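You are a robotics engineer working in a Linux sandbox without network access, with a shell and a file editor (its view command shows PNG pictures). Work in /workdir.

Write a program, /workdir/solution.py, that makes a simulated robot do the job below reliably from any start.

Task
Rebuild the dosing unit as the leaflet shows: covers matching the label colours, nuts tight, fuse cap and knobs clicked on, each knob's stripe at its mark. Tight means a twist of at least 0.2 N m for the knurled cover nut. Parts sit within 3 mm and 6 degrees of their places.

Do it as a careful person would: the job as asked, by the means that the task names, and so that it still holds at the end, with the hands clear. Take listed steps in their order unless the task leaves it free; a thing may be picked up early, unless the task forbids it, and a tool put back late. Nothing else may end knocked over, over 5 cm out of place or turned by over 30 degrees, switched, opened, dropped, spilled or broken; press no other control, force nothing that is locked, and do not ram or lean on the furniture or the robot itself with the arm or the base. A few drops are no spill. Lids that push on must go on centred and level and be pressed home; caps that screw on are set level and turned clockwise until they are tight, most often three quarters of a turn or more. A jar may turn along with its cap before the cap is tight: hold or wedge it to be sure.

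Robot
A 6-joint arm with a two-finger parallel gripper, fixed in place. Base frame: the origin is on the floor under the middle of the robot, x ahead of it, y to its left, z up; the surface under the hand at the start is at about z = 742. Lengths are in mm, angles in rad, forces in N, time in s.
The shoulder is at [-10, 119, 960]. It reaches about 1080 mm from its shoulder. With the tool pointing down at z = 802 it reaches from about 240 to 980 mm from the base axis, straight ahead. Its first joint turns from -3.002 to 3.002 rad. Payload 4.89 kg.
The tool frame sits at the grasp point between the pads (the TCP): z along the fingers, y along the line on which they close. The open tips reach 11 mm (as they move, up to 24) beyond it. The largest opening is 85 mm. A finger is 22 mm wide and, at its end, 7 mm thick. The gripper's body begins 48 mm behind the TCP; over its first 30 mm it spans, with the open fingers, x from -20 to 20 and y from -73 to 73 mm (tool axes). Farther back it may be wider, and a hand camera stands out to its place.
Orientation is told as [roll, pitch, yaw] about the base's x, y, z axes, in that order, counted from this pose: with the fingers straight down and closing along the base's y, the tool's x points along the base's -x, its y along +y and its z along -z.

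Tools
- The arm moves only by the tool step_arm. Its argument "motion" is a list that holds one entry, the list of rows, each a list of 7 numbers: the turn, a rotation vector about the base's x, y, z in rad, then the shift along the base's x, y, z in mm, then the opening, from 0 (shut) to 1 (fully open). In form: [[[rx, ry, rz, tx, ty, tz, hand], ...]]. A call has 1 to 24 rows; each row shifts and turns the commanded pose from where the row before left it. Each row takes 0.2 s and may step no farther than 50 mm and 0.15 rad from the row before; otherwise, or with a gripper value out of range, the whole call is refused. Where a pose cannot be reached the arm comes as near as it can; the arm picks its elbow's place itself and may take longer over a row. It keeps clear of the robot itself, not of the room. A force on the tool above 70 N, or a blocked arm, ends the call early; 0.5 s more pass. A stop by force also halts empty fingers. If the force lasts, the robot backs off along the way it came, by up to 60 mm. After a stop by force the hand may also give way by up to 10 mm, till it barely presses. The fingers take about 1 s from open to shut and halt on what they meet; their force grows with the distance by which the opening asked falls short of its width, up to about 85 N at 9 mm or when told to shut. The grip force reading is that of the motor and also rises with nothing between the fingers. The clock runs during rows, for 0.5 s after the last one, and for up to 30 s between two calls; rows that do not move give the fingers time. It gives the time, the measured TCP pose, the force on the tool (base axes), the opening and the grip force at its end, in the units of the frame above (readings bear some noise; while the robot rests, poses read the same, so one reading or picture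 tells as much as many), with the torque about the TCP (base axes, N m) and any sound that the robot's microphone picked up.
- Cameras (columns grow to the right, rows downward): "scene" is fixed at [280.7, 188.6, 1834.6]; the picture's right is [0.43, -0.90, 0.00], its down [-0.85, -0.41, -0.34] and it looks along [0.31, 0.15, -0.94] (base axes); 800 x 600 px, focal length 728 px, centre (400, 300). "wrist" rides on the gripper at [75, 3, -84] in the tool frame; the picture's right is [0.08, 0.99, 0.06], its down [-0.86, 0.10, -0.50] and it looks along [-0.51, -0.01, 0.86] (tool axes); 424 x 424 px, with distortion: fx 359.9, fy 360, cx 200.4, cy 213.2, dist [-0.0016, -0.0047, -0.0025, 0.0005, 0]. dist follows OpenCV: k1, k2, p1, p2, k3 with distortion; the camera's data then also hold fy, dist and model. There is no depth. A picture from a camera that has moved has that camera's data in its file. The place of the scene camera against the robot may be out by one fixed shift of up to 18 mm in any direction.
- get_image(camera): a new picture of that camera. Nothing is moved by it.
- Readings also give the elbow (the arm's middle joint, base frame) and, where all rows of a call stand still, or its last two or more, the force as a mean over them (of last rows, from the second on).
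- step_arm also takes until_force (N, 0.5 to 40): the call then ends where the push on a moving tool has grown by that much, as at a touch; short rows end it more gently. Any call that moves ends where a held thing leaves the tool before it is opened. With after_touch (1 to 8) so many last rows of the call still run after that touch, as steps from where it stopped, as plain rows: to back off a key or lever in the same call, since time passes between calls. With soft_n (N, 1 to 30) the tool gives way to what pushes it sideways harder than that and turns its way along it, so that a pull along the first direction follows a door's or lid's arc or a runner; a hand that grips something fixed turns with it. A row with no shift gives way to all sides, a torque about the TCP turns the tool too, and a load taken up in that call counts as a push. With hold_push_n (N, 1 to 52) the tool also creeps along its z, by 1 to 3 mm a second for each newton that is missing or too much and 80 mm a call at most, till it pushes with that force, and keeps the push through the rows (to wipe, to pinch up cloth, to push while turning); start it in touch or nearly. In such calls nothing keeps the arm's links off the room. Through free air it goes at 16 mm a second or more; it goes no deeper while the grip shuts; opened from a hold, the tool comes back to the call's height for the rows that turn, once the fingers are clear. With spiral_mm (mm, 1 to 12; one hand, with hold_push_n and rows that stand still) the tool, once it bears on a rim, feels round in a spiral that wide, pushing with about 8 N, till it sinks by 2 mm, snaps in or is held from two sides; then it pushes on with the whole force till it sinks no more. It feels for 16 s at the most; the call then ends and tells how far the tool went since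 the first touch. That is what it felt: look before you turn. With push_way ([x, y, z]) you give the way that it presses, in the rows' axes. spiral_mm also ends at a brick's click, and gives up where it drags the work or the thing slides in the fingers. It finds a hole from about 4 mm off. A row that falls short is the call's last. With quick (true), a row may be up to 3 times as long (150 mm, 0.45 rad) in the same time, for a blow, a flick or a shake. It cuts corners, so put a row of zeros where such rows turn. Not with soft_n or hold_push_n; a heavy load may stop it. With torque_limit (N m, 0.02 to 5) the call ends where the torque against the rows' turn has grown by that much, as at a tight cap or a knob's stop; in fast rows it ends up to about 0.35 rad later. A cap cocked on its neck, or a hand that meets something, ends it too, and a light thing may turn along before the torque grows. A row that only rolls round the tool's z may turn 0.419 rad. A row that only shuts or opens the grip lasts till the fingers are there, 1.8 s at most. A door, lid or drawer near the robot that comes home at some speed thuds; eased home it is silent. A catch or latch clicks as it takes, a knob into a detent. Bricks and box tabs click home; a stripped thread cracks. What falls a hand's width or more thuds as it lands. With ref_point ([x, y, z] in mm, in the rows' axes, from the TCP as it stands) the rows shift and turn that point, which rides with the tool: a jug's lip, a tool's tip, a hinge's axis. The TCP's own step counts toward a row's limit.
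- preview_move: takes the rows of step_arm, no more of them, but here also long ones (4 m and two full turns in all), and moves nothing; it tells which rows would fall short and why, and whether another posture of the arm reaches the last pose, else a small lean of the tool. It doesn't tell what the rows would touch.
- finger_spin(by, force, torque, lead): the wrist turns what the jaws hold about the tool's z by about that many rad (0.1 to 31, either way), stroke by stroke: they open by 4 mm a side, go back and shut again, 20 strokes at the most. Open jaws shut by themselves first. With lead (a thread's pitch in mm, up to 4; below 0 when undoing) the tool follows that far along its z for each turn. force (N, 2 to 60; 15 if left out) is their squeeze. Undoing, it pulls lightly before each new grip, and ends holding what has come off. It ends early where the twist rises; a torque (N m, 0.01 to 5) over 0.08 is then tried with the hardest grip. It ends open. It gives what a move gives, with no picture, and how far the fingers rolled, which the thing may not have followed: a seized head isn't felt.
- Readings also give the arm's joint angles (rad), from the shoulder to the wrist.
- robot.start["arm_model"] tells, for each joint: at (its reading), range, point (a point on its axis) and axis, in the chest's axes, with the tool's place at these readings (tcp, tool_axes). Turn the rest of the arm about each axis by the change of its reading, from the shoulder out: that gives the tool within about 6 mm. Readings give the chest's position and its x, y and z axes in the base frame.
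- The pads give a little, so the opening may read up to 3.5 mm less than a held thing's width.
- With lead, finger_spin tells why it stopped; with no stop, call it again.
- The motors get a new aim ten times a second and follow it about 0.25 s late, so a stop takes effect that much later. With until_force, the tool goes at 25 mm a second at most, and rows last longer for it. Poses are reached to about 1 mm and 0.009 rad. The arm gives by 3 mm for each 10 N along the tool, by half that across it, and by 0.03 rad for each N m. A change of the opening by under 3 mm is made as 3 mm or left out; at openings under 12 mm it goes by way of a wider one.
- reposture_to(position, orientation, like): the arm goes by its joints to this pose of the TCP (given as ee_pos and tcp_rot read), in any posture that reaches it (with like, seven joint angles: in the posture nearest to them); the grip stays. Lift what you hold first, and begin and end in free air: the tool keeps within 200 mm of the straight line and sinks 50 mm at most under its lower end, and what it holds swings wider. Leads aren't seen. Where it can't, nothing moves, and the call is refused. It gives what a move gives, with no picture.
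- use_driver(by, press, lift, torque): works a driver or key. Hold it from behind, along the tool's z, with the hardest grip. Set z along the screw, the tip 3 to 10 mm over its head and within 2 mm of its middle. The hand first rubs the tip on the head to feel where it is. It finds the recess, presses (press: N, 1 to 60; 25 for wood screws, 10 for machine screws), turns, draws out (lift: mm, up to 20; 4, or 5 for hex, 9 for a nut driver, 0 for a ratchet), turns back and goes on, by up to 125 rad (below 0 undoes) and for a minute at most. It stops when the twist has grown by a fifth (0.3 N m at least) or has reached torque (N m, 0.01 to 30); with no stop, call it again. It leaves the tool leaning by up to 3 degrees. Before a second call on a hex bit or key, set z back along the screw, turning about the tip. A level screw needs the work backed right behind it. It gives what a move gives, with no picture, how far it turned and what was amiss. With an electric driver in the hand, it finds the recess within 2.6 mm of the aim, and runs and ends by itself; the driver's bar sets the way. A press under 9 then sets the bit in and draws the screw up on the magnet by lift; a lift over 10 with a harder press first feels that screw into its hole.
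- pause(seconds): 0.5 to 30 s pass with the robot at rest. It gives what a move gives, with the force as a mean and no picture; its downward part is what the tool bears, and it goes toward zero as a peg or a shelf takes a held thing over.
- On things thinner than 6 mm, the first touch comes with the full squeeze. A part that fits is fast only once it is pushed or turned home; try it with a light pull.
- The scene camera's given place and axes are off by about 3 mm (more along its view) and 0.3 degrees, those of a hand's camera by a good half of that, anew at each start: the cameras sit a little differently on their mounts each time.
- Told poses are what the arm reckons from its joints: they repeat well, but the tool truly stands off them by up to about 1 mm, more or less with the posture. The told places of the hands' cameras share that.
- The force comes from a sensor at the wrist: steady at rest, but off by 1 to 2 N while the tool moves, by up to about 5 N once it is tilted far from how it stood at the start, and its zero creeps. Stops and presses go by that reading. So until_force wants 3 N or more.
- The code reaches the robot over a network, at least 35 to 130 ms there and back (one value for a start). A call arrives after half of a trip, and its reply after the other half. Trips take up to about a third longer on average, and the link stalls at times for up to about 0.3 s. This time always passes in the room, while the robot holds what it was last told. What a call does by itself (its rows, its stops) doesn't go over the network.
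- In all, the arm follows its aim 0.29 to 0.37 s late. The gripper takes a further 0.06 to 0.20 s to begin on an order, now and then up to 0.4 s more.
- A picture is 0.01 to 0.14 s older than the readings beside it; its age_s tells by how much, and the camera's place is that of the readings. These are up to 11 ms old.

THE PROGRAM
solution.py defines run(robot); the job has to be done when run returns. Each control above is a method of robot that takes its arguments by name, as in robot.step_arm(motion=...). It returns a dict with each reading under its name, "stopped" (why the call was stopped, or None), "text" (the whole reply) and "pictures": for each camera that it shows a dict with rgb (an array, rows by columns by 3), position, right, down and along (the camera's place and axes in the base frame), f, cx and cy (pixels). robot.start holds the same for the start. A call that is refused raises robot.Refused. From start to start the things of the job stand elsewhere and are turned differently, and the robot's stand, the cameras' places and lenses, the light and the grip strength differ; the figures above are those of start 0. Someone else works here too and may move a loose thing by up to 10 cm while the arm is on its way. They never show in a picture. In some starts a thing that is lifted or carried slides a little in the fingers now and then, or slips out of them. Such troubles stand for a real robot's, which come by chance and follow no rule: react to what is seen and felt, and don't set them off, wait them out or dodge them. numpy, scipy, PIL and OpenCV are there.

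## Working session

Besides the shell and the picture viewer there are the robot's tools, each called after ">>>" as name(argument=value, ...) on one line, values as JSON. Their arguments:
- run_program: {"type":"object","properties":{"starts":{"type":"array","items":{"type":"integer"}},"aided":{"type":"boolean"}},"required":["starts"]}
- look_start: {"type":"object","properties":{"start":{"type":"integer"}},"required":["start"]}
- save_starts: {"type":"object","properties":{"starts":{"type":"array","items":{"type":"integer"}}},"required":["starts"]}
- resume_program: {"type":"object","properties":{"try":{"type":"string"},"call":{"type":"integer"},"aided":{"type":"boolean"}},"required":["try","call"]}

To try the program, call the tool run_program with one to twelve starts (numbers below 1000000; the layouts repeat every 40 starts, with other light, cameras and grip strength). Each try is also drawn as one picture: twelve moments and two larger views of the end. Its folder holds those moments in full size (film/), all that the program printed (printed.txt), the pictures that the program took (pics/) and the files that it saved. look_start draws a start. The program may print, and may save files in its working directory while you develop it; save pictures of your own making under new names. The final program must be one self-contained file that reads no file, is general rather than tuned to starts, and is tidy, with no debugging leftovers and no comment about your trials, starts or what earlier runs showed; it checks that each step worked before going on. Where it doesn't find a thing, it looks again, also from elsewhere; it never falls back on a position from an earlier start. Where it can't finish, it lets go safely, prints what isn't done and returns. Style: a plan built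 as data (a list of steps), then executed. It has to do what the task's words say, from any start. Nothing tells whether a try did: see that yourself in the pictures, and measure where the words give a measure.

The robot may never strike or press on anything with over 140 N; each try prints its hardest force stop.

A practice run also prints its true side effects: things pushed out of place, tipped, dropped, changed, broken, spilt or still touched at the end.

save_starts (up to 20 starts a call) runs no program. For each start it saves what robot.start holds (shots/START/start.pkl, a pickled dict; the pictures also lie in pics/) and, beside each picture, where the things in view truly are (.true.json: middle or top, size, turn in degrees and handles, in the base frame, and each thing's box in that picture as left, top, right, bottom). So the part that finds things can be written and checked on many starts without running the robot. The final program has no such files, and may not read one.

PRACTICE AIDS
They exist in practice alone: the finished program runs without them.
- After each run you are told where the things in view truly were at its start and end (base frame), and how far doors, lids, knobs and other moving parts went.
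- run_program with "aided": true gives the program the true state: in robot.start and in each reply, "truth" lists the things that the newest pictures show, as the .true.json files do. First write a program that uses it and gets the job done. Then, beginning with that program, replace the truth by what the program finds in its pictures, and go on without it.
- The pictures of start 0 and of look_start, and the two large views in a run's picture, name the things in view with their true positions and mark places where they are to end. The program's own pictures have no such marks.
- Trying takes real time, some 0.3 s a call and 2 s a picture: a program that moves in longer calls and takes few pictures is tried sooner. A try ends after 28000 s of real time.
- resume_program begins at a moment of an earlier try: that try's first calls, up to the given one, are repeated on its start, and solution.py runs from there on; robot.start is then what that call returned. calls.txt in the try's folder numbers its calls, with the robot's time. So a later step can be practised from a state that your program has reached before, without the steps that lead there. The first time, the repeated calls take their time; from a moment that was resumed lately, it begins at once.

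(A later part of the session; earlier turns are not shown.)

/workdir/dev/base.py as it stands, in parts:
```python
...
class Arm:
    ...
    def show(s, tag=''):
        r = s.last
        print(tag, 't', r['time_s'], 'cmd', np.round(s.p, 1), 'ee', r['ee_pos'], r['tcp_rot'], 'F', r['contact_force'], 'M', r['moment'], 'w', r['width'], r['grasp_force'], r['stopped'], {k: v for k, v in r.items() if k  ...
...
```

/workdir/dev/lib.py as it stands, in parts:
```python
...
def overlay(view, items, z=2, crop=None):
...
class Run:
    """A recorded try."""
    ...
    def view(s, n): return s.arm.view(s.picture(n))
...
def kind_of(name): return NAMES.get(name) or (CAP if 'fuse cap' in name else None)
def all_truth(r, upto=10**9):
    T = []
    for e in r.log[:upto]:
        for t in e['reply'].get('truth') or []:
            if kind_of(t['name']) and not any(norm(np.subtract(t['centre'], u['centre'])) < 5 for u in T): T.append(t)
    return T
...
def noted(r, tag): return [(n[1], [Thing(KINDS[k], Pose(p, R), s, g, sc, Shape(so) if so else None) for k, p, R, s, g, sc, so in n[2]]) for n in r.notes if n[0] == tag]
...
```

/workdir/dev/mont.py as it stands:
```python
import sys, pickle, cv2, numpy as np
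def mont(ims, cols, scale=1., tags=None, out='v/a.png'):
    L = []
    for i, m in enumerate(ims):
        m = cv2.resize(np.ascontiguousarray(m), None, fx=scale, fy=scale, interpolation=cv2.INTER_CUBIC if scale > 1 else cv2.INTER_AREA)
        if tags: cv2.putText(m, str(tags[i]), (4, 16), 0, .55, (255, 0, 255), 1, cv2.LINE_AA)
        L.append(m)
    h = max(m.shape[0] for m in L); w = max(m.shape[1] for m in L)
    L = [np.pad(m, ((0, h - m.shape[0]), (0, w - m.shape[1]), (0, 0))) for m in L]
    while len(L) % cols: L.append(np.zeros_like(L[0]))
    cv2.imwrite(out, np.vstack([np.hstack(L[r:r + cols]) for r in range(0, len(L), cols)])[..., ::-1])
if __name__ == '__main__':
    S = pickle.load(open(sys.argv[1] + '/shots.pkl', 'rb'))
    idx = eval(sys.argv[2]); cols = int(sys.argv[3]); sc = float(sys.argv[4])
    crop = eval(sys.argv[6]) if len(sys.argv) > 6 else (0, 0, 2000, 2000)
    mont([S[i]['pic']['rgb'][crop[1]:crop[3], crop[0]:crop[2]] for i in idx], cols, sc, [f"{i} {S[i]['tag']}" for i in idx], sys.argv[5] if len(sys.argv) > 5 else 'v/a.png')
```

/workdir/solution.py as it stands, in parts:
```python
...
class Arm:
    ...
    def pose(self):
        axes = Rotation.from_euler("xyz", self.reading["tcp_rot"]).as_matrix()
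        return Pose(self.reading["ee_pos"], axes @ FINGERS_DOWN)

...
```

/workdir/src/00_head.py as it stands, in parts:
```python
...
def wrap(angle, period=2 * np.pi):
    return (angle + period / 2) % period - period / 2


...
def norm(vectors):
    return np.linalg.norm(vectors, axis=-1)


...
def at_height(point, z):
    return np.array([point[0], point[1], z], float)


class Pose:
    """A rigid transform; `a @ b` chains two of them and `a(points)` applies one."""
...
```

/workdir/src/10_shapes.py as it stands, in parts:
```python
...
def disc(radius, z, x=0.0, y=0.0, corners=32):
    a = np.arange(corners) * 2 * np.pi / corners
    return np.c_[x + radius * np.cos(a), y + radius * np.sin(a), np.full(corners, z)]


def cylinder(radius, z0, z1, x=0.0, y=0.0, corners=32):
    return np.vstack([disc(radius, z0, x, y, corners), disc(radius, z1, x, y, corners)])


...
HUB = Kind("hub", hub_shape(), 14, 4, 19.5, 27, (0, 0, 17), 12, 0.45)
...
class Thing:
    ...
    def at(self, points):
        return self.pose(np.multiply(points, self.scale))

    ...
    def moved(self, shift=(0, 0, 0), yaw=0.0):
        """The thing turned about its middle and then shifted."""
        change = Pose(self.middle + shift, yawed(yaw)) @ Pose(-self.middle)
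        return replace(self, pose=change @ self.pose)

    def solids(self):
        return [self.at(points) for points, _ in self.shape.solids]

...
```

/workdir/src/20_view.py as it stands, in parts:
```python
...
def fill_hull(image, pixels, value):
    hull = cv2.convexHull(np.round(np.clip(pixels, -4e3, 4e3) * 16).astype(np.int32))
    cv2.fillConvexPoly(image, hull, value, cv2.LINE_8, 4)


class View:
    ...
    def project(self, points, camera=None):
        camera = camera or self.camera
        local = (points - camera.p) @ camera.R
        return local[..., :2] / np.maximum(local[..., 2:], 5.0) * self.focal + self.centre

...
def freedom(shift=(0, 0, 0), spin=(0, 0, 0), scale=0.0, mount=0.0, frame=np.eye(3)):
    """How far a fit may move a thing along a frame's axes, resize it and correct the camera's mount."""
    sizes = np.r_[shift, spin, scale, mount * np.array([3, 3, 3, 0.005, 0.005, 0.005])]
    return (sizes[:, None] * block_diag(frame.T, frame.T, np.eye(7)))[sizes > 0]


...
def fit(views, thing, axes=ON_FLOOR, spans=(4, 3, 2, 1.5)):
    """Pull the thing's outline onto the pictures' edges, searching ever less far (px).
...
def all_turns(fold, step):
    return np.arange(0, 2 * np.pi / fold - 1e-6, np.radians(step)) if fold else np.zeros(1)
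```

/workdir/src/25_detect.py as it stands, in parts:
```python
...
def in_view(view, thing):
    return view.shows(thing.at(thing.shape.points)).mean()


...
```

```bash
cd /workdir && cat > dev/show.sh <<'E'
#!/bin/bash
# show.sh run [pattern of call lines to keep]
grep -v '^ *$' runs/$1/printed.txt | awk -v p="${2:-NOTHING}" '!/^  #/ || $0 ~ p' | sed -E 's/perform\///; s/ t[0-9.]+ \[[^]]*\] \[[^]]*\]//' | cut -c1-${3:-330}
E
chmod +x dev/show.sh; dev/show.sh 008_start0 'insert.*(hold|spin|until)'
```

```text
unit (0.8597398057747762, array([568.98, 342.64, 799.45]), 0.9764311180806199)
unit (0.8874253085911982, array([568.08, 342.05, 803.01]), 0.9667809736771396)
calib 0.854124238550585 [567.74 346.38 799.67] 0.9644340298329154 [2.45 1.38 4.74] [ 1.82  4.64 -2.14]
calib 0.8527656008966762 [567.84 346.61 800.37] 0.9711151734103373 [ 0.19  0.03 -2.49] [-1.44 -0.8   0.74]
===== tube [ 0. 30.  0.]
locate tube 0.92 [721.94  82.95 746.1 ] [(0.91, array([721.64,  81.8 , 746.1 ]))]
grasp 23.2 lean 0.0 gaps [44.3, 0.0, 19.1]
pregrasp 0.8 [-0.36  0.15  0.  ] 0.2
held 0.66 [ 1.32 -0.31 -0.08] [-0.    0.   -0.97]
held 0.69 [ 1.68 -0.32 -0.67] [-0.01  0.64 -0.76]
unit 0.83 [ 0.24 -0.36  0.  ] 0.0
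aim error [-1.16  1.29 -0.68]
  #45 insert 9 {'until_force': 6} F[-0.4, -0.4, 1.1] Mz0.0 w11.6/84.5 {'stopped in row 4': 'TOUCH'}
touch at [-1.16  1.29 15.62]
  #46 insert 8 {'hold_push_n': 15, 'spiral_mm': 3} F[-0.4, -0.9, 2.3] Mz0.01 w11.6/84.4 {'the tool went since the first touch': '[0.9, -0.8, -15.5]', 'stopped in row 8': 'it sank and bears again, or is held from two sides; the commanded pose is now the measured one'}
spiral to [-0.06  0.69 -0.08] the tool's z of: [3.84, -2.094]
the tool went since the first touch: [0.9, -0.8, -15.5]
chest position: [-0.1, -0.0, 960.0]
chest axes: [[1.0, 0.0, 0.0], [0.0, 1.0, 0.0], [0.0, 0.0, 1.0]]
stopped in row 8: it sank and bears again, or is held from two sides; the commanded pose is now the measured one
  #47 insert 8 {'hold_push_n': 10} F[0.6, 0.2, 6.8] Mz0.01 w11.6/84.7 
pushed 10 [ 0.44  1.09 -0.08]
  #48 insert 8 {'hold_push_n': 25} F[-5.7, -2.3, 24.5] Mz-0.13 w11.6/85.3 
pushed 25 [ 0.44  1.09 -0.18]
  #49 insert 8 {'hold_push_n': 45} F[-11.2, -5.0, 46.2] Mz-0.06 w11.6/84.4 
pushed 45 [ 0.44  1.09 -0.38]
relaxed [ 0.44  1.09 -0.48]
  #51 insert 5 {'until_force': 4} F[-1.4, -1.8, 3.2] Mz-0.01 w11.6/84.7 {'stopped in row 1': 'TOUCH'}
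pulled [ 0.44  1.09 -0.58]
  #52 insert 2 {'until_force': 6} F[-0.3, -1.1, 0.5] Mz0.02 w11.6/84.4 {'stopped in row 2': 'TOUCH'}
check 0.65 [0.06 0.58 0.  ] 0.6
===== hub [ 0. 30.  0.]
locate hub 0.65 [450.77 752.58 746.1 ] [(0.65, array([450.8 , 752.38, 746.1 ]))]
grasp 36.0 lean 0.0 gaps [50.0, 50.0, 22.1]
pregrasp 0.68 [-0.05 -0.09  0.  ] 8.8
held 0.63 [-0.17  0.84  0.14] [-0.    0.   -4.19]
held 0.66 [-0.95  0.77  1.22] [ 0.03 -0.78 -4.33]
unit 0.68 [-0.15  0.57  0.  ] 0.03
aim error [-0.22  0.93 -0.19]
  #67 insert 7 {'until_force': 6} F[0.2, -3.2, 1.1] Mz0.01 w11.6/84.1 {'stopped in row 5': 'TOUCH'}
touch at [0.48 0.13 9.01]
  #68 insert 8 {'hold_push_n': 15, 'spiral_mm': 3} F[0.7, -0.7, 1.7] Mz0.01 w11.6/84.4 {'the tool went since the first touch': '[-0.3, -3.1, -0.5]', 'stopped in row 8': 'it sank and bears again, or is held from two sides; the commanded pose is now the measured one'}
spiral to [-0.02 -2.77  8.71]  the tool's z of: [2.967, -3.142]
the tool went since the first touch: [-0.3, -3.1, -0.5]
chest position: [0.0, 0.0, 959.9]
chest axes: [[1.0, 0.0, 0.0], [0.0, 1.0, 0.0], [0.0, 0.0, 1.0]]
stopped in row 8: it sank and bears again, or is held from two sides; the commanded pose is now the measured one
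  #69 insert 8 {'hold_push_n': 10} F[-1.9, -1.4, 10.4] Mz-0.02 w11.6/84.6 
pushed 10 [-0.02 -2.77  8.71]
  #70 insert 8 {'hold_push_n': 25} F[-4.6, -4.9, 26.6] Mz-0.04 w11.6/84.7 
pushed 25 [-0.02 -2.67  8.71]
  #71 insert 8 {'hold_push_n': 45} F[-3.0, -4.0, 44.3] Mz-0.22 w11.6/84.8 
pushed 45 [ 2.18 -2.27  7.31]
relaxed [ 2.28 -2.17  7.21]
  #73 insert 5 {'until_force': 4} F[-0.9, -5.2, 34.0] Mz-0.24 w11.6/85.3 
pulled [ 2.18 -2.07  7.21]
  #74 insert 9 {'until_force': 6} F[0.7, 3.0, 2.4] Mz-0.09 w11.6/84.7 {'stopped in row 4': 'TOUCH'}
check 0.76 [-0.05  0.09  0.  ] -0.3
===== blue cover [ 0. 30. 16.]
locate blue cover 0.68 [584.8  758.77 746.1 ] [(0.72, array([584.95, 759.32, 746.1 ]))]
FAILED out of reach
===== nut [-39.84  53.    21.  ]
locate nut 0.9 [566.48  98.62 746.1 ] [(0.92, array([566.57,  98.3 , 746.1 ]))]
grasp 36.0 lean 0.0 gaps [35.7, 10.4, 12.4]
pregrasp 0.88 [-0.03 -0.13  0.  ] -0.5
held 0.65 [ 0.26 -2.88 -0.07] [-0.   -0.   -0.29]
held 0.72 [ 0.59 -3.13 -0.13] [-0.01  4.59  0.1 ]
unit 0.78 [0.12 0.05 0.  ] -0.06
aim error [-0.54 -2.06 -0.76]
  #92 insert 7 {'until_force': 6} F[0.2, -0.6, 0.1] Mz0.01 w21.2/85.3 {'stopped in row 5': 'TOUCH'}
touch at [-0.54 -2.06 10.84]
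  #93 insert 8 {'hold_push_n': 8} F[-1.6, -1.3, 7.5] Mz0.02 w21.2/85.0 
pushed 8 [-0.44 -1.96 10.84]
relaxed [-0.34 -1.96 10.84]
  #95 insert finger_spin {'by': 20, 'force': 30, 'torque': 0.3, 'lead': 1.0} F[0.3, -1.1, -0.6] Mz0.0 w31.6/0.0 {'fingers rolled': '18.326', 'strokes': '7'}
spun [-0.74  0.54  4.44] s: [504.8, 331.0, 852.6]
tcp_rot: [0.003, -0.033, -2.213]
contact_force: [0.3, -1.1, -0.6]
mean force: [0.65, -0.7, -0.65]
moment: [0.17, 0.04, 0.0]
width: 31.6
grasp_force: 0.0
joint angles: [0.405, 0.367, 0.0, 1.929, 2.267, 1.59, 2.618]
elbow: [197.1, 66.0, 1357.0]
chest position: [0.1, -0.0, 959.9]
chest axes: [[1.0, 0.0, 0.0], [0.0, 1.0, 0.0], [0.0, 0.0, 1.0]]
fingers rolled: 18.326
strokes: 7
  #96 insert finger_spin {'by': 20, 'force': 30, 'torque': 0.3, 'lead': 1.0} F[-0.5, -0.6, 0.1] Mz-0.01 w29.6/0.7 {'fingers rolled': '15.708', 'strokes': '6'}
spun [0.26 1.14 2.74] 505.8, 331.6, 850.9]
tcp_rot: [0.002, -0.037, -2.21]
contact_force: [-0.5, -0.6, 0.1]
mean force: [-0.34, -0.67, 0.04]
moment: [0.12, -0.11, -0.01]
width: 29.6
grasp_force: 0.7
joint angles: [0.405, 0.374, 0.0, 1.923, 2.267, 1.592, 2.615]
elbow: [198.9, 66.8, 1355.8]
chest position: [0.1, -0.0, 959.9]
chest axes: [[1.0, 0.0, 0.0], [0.0, 1.0, 0.0], [0.0, 0.0, 1.0]]
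fingers rolled: 15.708
strokes: 6
  #97 insert finger_spin {'by': 20, 'force': 30, 'torque': 0.3, 'lead': 1.0} F[-0.4, -1.4, 0.4] Mz0.01 w29.6/0.0 {'fingers rolled': '10.297', 'strokes': '6'}
spun [-0.34  0.04  1.44] t_force: [-0.4, -1.4, 0.4]
mean force: [-0.3, -1.28, 0.46]
moment: [0.21, -0.07, 0.01]
width: 29.6
grasp_force: 0.0
joint angles: [0.398, 0.37, 0.0, 1.932, 2.276, 1.578, -0.396]
elbow: [199.0, 65.8, 1356.0]
chest position: [0.1, -0.0, 959.9]
chest axes: [[1.0, 0.0, 0.0], [0.0, 1.0, 0.0], [0.0, 0.0, 1.0]]
fingers rolled: 10.297
strokes: 6
stopped: the twist at the wrist rose to the torque asked for
check 0.88 [-0.5   0.09  0.  ] -0.1
===== fuse [ 48. -58.   2.]
locate fuse 0.86 [549.08 -93.69 742.1 ] [(0.81, array([548.37, -94.11, 742.1 ]))]
grasp 35.8 lean 0.0 gaps [50.0, 9.6, 42.1]
pregrasp 0.72 [-0.1  -0.04  0.  ] 1.7
held 0.77 [-0.28 -1.12  0.06] [ 0.  -0.   0.2]
held 0.79 [-0.94 -1.24  0.93] [-0.   -0.07  0.19]
unit 0.78 [ 0.27 -0.76  0.  ] 0.02
aim error [-0.37  0.93 -0.22]
  #111 insert 10 {'until_force': 6} F[0.7, -1.8, 0.8] Mz0.01 w10.0/84.7 {'stopped in row 5': 'TOUCH'}
touch at [-0.57  0.63 18.98]
  #112 insert 8 {'hold_push_n': 15, 'spiral_mm': 3} F[-0.7, -0.4, 1.4] Mz0.0 w10.0/84.8 {'the tool went since the first touch': '[0.4, -0.1, -21.4]', 'stopped in row 8': 'it sank and bears again, or is held from two sides; the commanded pose is now the measured one'}
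spiral to [ 0.23  0.63 -2.22] the tool's z of: [3.142, -2.967]
the tool went since the first touch: [0.4, -0.1, -21.4]
chest position: [0.1, -0.0, 959.9]
chest axes: [[1.0, 0.0, 0.0], [0.0, 1.0, 0.0], [0.0, 0.0, 1.0]]
stopped in row 8: it sank and bears again, or is held from two sides; the commanded pose is now the measured one
  #113 insert 8 {'hold_push_n': 10} F[-2.8, -1.3, 9.0] Mz0.01 w10.0/84.6 
pushed 10 [ 0.23  0.63 -2.22]
  #114 insert 8 {'hold_push_n': 25} F[-6.2, -2.8, 23.9] Mz0.02 w10.0/84.9 
pushed 25 [ 0.23  0.63 -2.22]
  #115 insert 8 {'hold_push_n': 45} F[-9.4, -3.8, 44.2] Mz0.0 w10.0/84.9 
pushed 45 [ 0.83  0.53 -2.52]
relaxed [ 0.73  0.53 -2.52]
  #117 insert 5 {'until_force': 4} F[-7.8, -3.0, 35.5] Mz0.0 w10.0/84.7 
pulled [ 0.73  0.53 -2.52]
  #118 insert 4 {'until_force': 6} F[-3.4, -2.4, 3.2] Mz0.03 w10.0/84.2 {'stopped in row 4': 'TOUCH'}
check 0.58 [-0.14  0.48  0.  ] -0.4
===== fuse cap [ 48. -58.  14.]
locate fuse cap 0.67 [810.13 -53.63 746.1 ] [(0.76, array([809.9 , -54.25, 746.1 ]))]
grasp 36.0 lean 0.0 gaps [46.7, 46.7, 12.8]
pregrasp 0.75 [-0.06 -0.06  0.  ] -0.5
held 0.86 [-0.29  1.14  0.08] [-0.    0.   -3.16]
held 0.95 [-0.72  1.09  0.25] [ 0.02 -0.74 -4.23]
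unit 0.82 [0.01 0.25 0.  ] 0.04
aim error [ 1.29  0.39 -1.64]
  #133 insert 12 {'until_force': 6} F[-0.5, -1.3, 0.3] Mz0.04 w26.8/84.6 {'stopped in row 10': 'TOUCH'}
touch at [0.89 0.19 8.46]
  #134 insert 8 {'hold_push_n': 15, 'spiral_mm': 3} F[-0.8, -0.8, 1.2] Mz0.0 w26.8/84.9 {'the tool went since the first touch': '[-1.3, -0.9, -7.0]', 'stopped in row 8': 'it sank and bears again, or is held from two sides; the commanded pose is now the measured one'}
spiral to [-0.51 -0.71  1.26]  the tool's z of: [2.967, -3.142]
the tool went since the first touch: [-1.3, -0.9, -7.0]
chest position: [0.2, 0.0, 960.1]
chest axes: [[1.0, 0.0, 0.0], [0.0, 1.0, 0.0], [0.0, 0.0, 1.0]]
stopped in row 8: it sank and bears again, or is held from two sides; the commanded pose is now the measured one
  #135 insert 8 {'hold_push_n': 10} F[-3.4, -1.9, 10.9] Mz0.01 w26.8/85.4 
pushed 10 [-0.21 -0.41  1.06]
  #136 insert 8 {'hold_push_n': 25} F[-7.1, -3.4, 25.6] Mz0.01 w26.8/84.5 
pushed 25 [-0.31 -0.21  0.96]
  #137 insert 8 {'hold_push_n': 45} F[-10.6, -4.4, 43.4] Mz-0.01 w26.4/84.5 {'heard': 'snap'}
pushed 45 [-0.51 -0.41 -1.14]
relaxed [-0.51 -0.41 -1.24]
  #139 insert 5 {'until_force': 4} F[-6.6, -1.9, 33.4] Mz-0.01 w26.8/84.7 
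pulled [-0.51 -0.41 -1.34]
  #140 insert 4 {'until_force': 6} F[-1.4, 0.2, 2.4] Mz0.02 w26.8/84.7 {'stopped in row 3': 'TOUCH'}
check 0.76 [-0.76  0.09  0.  ] 0.0
===== knob [  0. -58.   0.]
locate knob 0.91 [694.65   2.94 746.1 ] [(0.91, array([694.47,   2.87, 746.1 ]))]
grasp 28.5 lean 0.0 gaps [8.6, 8.6, 2.9]
pregrasp 0.9 [-0.38  0.03  0.  ] -1.4
held 0.88 [-0.65 -1.64  0.09] [ 0.   -0.    0.83]
held 0.93 [-0.76 -1.67  0.65] [0.02 2.14 0.68]
unit 0.84 [-0.77  0.28  0.  ] -0.04
aim error [-1.27 -0.43 -1.07]
  #156 insert 7 {'until_force': 6} F[1.3, 1.2, -1.0] Mz-0.04 w23.2/84.8 {'heard': 'snap', 'stopped in row 7': 'TOUCH'}
touch at [-0.57  0.27 -0.37]
  #157 insert 8 {'hold_push_n': 10} F[-0.1, 3.5, 9.0] Mz-0.01 w23.2/84.8 
pushed 10 [-0.57  0.37 -0.47]
  #158 insert 8 {'hold_push_n': 25} F[-4.1, 2.1, 24.1] Mz-0.02 w23.2/84.6 
pushed 25 [-0.67  0.37 -0.57]
  #159 insert 8 {'hold_push_n': 45} F[-9.8, -0.3, 45.8] Mz-0.02 w23.2/85.0 
pushed 45 [-0.77  0.27 -0.77]
relaxed [-0.67  0.27 -0.87]
  #161 insert 5 {'until_force': 4} F[-6.7, 1.1, 35.4] Mz0.0 w23.2/84.9 
pulled [-0.77  0.37 -0.87]
  #162 insert 4 {'until_force': 6} F[2.5, 1.4, 2.9] Mz0.01 w23.2/84.7 {'stopped in row 3': 'TOUCH'}
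check 0.93 [ 0.04 -0.2   0.  ] 2.1
real 425 cpu 53
```

```bash
cd /workdir && cat > dev/notes.py <<'E'
from lib import *
# notes.py run tags [index expr] [zoom] [crop] [cols]
r=Run('runs/'+sys.argv[1]); L=[(n,t,tag) for tag in sys.argv[2].split(',') for n,t in noted(r,tag)]; L.sort(key=lambda x:x[0])
if len(sys.argv)>3 and sys.argv[3]: L=[x for x in L if eval(sys.argv[3],dict(n=x[0],k=x[1][0].kind.name,s=x[1][0].score))]
z=float(sys.argv[4]) if len(sys.argv)>4 else 1; crop=int(sys.argv[5]) if len(sys.argv)>5 else 0
mont([overlay(r.view(n),t,z,crop or None) for n,t,_ in L],int(sys.argv[6]) if len(sys.argv)>6 else 4,1,[f'{n} {tag} {t[0].score:.2f}' for n,t,tag in L])
E
python3 dev/notes.py 008_start0 pregrasp,hover,check "k in ('hub','nut')" 2 125 3; sed -n '/===== nut/,/touch at/p' runs/008_start0/printed.txt | cut -c1-170
```

```text
===== nut [-39.84  53.    21.  ]
  #82 look/fly 18  t187.8 [536.7, 88.4, 885.9] [-0.014, 0.014, 0.197] F[-0.4, -0.4, 0.3] Mz0.02 w85.2/0.1 
  #83 locate/look get_image
locate nut 0.9 [566.48  98.62 746.1 ] [(0.92, array([566.57,  98.3 , 746.1 ]))]
grasp 36.0 lean 0.0 gaps [35.7, 10.4, 12.4]
  #84 pick/fly 6  t193.7 [566.1, 95.3, 818.3] [-0.012, 0.011, 0.007] F[0.0, -0.8, 0.6] Mz0.0 w50.4/0.0 
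  #85 take/pick get_image
pregrasp 0.88 [-0.03 -0.13  0.  ] -0.5
  #86 take/pick 4  t195.3 [566.1, 95.3, 801.6] [-0.012, 0.01, -0.002] F[-0.1, -1.0, -0.1] Mz0.02 w30.4/0.0 
  #87 take/pick 6 {'until_force': 8} t197.3 [566.5, 95.3, 773.2] [-0.012, 0.01, 0.0] F[-0.6, -0.8, 0.4] Mz0.03 w30.4/0.1 
  #88 pick/grip 1  t199.0 [566.4, 95.3, 773.2] [-0.012, 0.01, 0.0] F[-0.8, -0.8, 0.2] Mz0.03 w21.2/84.4 
  #89 line_up/fly 11  t202.0 [506.5, 325.9, 872.2] [-0.025, 0.017, 0.414] F[-0.7, -0.5, 0.0] Mz0.03 w21.2/84.9 
  #90 perform/line_up get_image
held 0.65 [ 0.26 -2.88 -0.07] [-0.   -0.   -0.29]
held 0.72 [ 0.59 -3.13 -0.13] [-0.01  4.59  0.1 ]
unit 0.78 [0.12 0.05 0.  ] -0.06
  #91 perform/insert 4  t203.7 [505.0, 328.4, 862.4] [-0.025, 0.019, 0.405] F[0.4, -1.0, 0.2] Mz0.02 w21.2/84.8 
aim error [-0.54 -2.06 -0.76]
  #92 perform/insert 7 {'until_force': 6} t205.2 [505.0, 328.4, 859.0] [-0.024, 0.017, 0.405] F[0.2, -0.6, 0.1] Mz0.01 w21.2/85.3 {'stopped in row 5': 'TOUCH'}
touch at [-0.54 -2.06 10.84]
```

View /workdir/v/a.png

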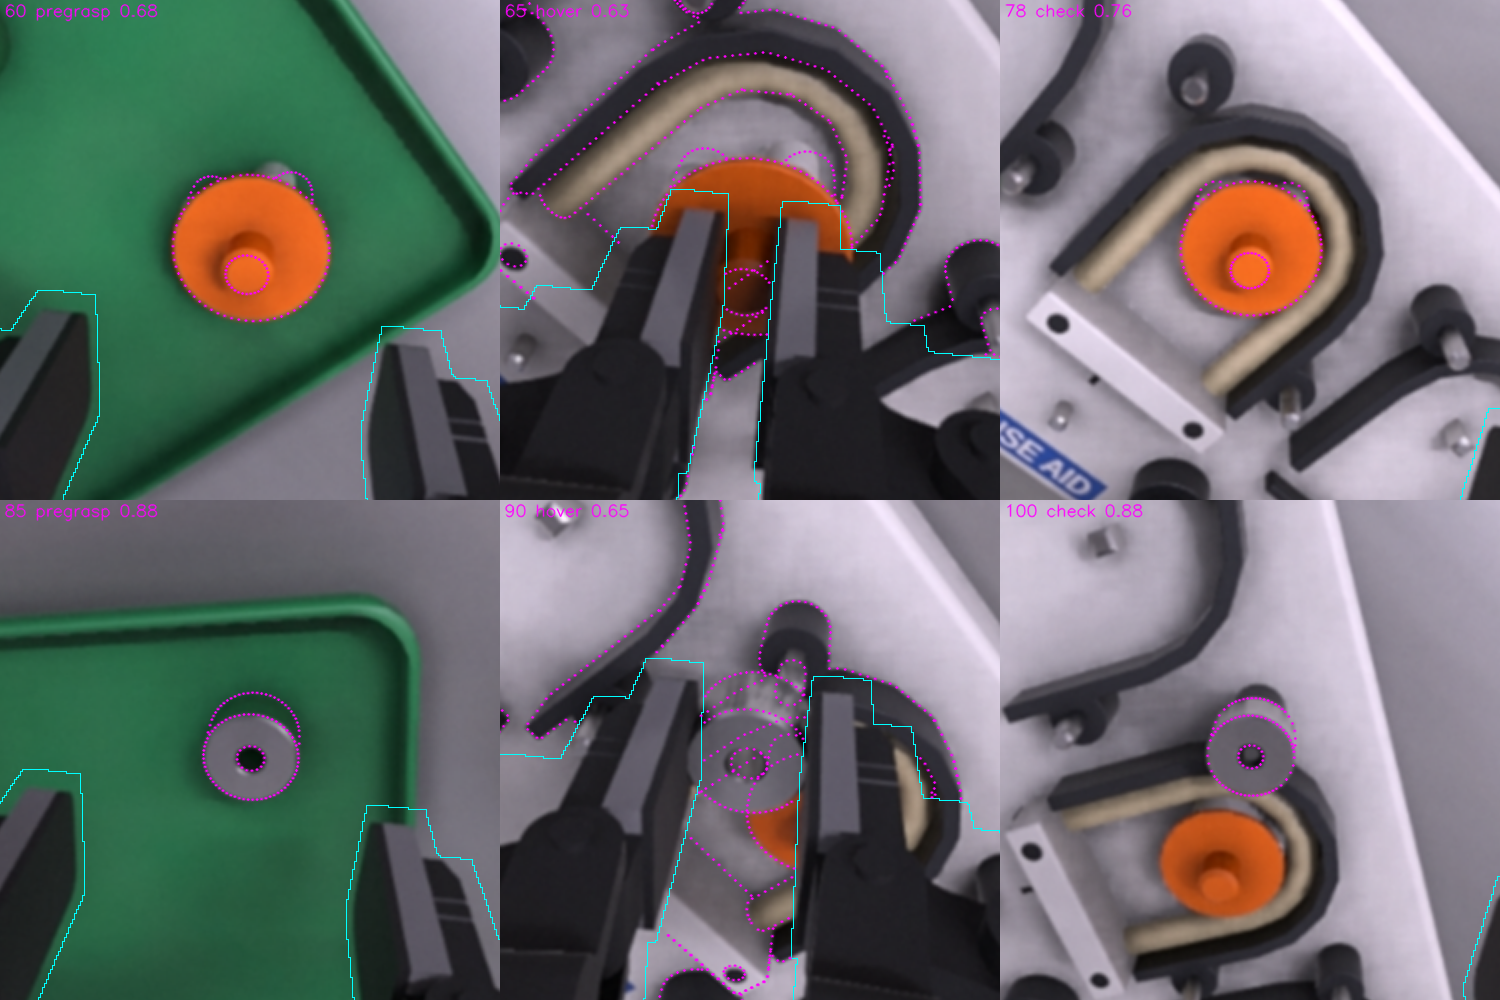

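```bash
cd /workdir && cat > dev/t.py <<'E'
from lib import *
r=Run('runs/008_start0')
for n in list(range(66,76))+list(range(91,101))+[112,119,121,135,137,143,156,165]:
    e=r.log[n]; R=e['reply']; p=R.get('ee_pos',r.log[n-1]['reply'].get('ee_pos'))
    print(n,e['call'],R.get('time_s'),R.get('tcp_rot'),[(t['name'][-4:],t['centre'],t['yaw'],t['tilt']) for t in R.get('truth') or [] if norm(np.subtract(t['centre'],p)[:2])<5])
E
python3 dev/t.py
```

```text
66 step_arm 153.3 [0.002, 0.016, 0.319] [(' hub', [540.0, 358.0, 829.0], -96.0, 0)]
67 step_arm 154.9 [-0.002, 0.016, 0.319] [(' hub', [541.0, 358.0, 823.0], -96.0, 0)]
68 step_arm 161.4 [0.059, -0.007, 0.306] [(' hub', [540.0, 357.0, 823.0], -98.0, 5)]
69 step_arm 163.7 [0.061, -0.007, 0.304] [(' hub', [540.0, 357.0, 823.0], -98.0, 5)]
70 step_arm 166.1 [0.057, -0.009, 0.302] [(' hub', [540.0, 357.0, 823.0], -98.0, 4)]
71 step_arm 168.4 [0.064, -0.016, 0.299] [(' hub', [542.0, 357.0, 822.0], -104.0, 6)]
72 step_arm 169.8 [0.064, -0.014, 0.299] [(' hub', [542.0, 357.0, 822.0], -104.0, 6)]
73 step_arm 171.5 [0.063, -0.014, 0.299] [(' hub', [542.0, 357.0, 822.0], -105.0, 6)]
74 step_arm 172.8 [0.051, -0.009, 0.303] [(' hub', [542.0, 357.0, 822.0], -105.0, 6)]
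75 step_arm 174.4 [0.053, -0.01, 0.305] [(' hub', [541.0, 358.0, 813.0], -113.0, 0)]
91 step_arm 203.7 [-0.025, 0.019, 0.405] [(' nut', [505.0, 328.0, 842.0], 174.0, 1)]
92 step_arm 205.2 [-0.024, 0.017, 0.405] [(' nut', [505.0, 328.0, 838.0], 174.0, 1)]
93 step_arm 207.6 [-0.024, 0.017, 0.405] [(' nut', [505.0, 328.0, 838.0], 174.0, 1)]
94 step_arm 208.9 [-0.024, 0.017, 0.405] [(' nut', [505.0, 328.0, 838.0], 174.0, 1)]
95 finger_spin 277.7 [0.003, -0.033, -2.213] [(' nut', [505.0, 331.0, 831.0], -172.0, 0)]
96 finger_spin 344.9 [0.002, -0.037, -2.21] [(' nut', [505.0, 331.0, 829.0], 8.0, 0)]
97 finger_spin 407.3 [0.003, 0.028, 0.796] [(' nut', [505.0, 331.0, 827.0], 136.0, 0)]
98 step_arm 408.3 [0.003, 0.028, 0.796] [(' nut', [505.0, 331.0, 827.0], 136.0, 0)]
99 step_arm 409.9 [0.004, 0.026, 0.796] [(' nut', [505.0, 331.0, 827.0], 136.0, 0)]
100 get_image None None [(' nut', [505.0, 331.0, 827.0], 136.0, 0)]
112 step_arm 440.0 [-0.008, 0.018, 0.469] [('fuse', [637.0, 368.0, 819.0], 100.0, 1)]
119 step_arm 453.3 [-0.009, 0.012, 0.466] [('fuse', [638.0, 368.0, 819.0], 101.0, 2)]
121 step_arm 455.8 [-0.009, 0.01, 0.473] [('fuse', [638.0, 368.0, 819.0], 101.0, 2)]
135 step_arm 486.4 [0.011, 0.003, 0.27] [('fuse', [638.0, 368.0, 819.0], 101.0, 2)]
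137 step_arm 491.1 [0.014, -0.007, 0.271] [('fuse', [638.0, 368.0, 819.0], 101.0, 2)]
143 step_arm 499.3 [0.012, 0.007, 0.269] [('fuse', [638.0, 368.0, 819.0], 101.0, 2)]
156 step_arm 525.0 [-0.011, 0.021, 2.37] []
165 step_arm 541.4 [-0.007, 0.023, 2.375] []
```

```bash
cd /workdir && cat >> src/25_detect.py <<'E'


def with_rollers_found(views, hub):
    """The upright hub, turned so that its rollers cover the light patches under its disc."""
    yaws, merits = all_turns(HUB.fold, 2), 0.0
    for view in views:
        def drawn(solids):
            mask = np.zeros(view.free.shape, np.uint8)
            for points in solids:
                fill_hull(mask, view.project(points), 1)
            return mask > 0
        under = (drawn([hub.at(cylinder(19.5, 0, 13))]) & (view.free > 0)
                 & ~ndimage.binary_dilation(drawn(hub.solids()[4:]), iterations=2))
        if under.sum() > 20:
            light = view.rgb[under][:, [0, 2]].min(1)
            light = (light - light.mean()) / (light.std() + 3)
            merits += np.array([drawn(hub.moved(yaw=yaw).solids()[:4])[under] @ light for yaw in yaws])
    merits = ndimage.gaussian_filter1d(merits + 0 * yaws, 2, mode="wrap")
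    return hub.moved(yaw=wrap(yaws[np.argmax(merits)], np.pi / 2))
E
cat > dev/t.py <<'E'
from lib import *
for d in ('007_start1','007_start2','007_start15','007_start37','008_start0'):
    r=Run('runs/'+d); out=[]
    for t in all_truth(r,30):
        if kind_of(t['name']) is HUB:
            for n in r.pics:
                if d[2]=='8' and n>60: break
                v=r.view(n); h=Thing(HUB,Pose(at_height(t['centre'],r.table+4)),r.scale,'tray')
                if in_view(v,h)<1: continue
                h=fit([v],h,freedom((8,8,0)))[0]; h=with_rollers_found([v],h); e=v.camera.p-h.pose.p
                out.append((int(np.degrees(np.arctan2(norm(e[:2]),e[2]))),int(round(wrap(np.degrees(h.pose.yaw)-t['yaw'],90)))))
    print(d,sorted(out))
E
python3 dev/t.py
```

```text
007_start1 [(8, 17), (25, 1), (29, -3), (31, -1), (31, 0), (39, -3), (62, 4)]
007_start2 [(18, 1), (21, -1), (28, -3), (35, -3), (39, -1), (48, -1), (67, -1)]
007_start15 [(5, -20), (7, -20), (21, 0), (27, -2), (27, -2), (28, -2), (32, 0), (34, -2), (47, -2), (60, 2)]
007_start37 [(12, 1), (21, 0), (29, -5), (37, -7), (37, 0), (43, -3), (51, 0), (52, -1), (67, -6)]
008_start0 [(18, 2), (19, -2), (22, -2), (24, 0), (32, 2), (35, -4), (35, 0), (40, -2), (42, 0), (43, 42), (44, 0), (48, -2), (51, -42), (53, 0)]
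```

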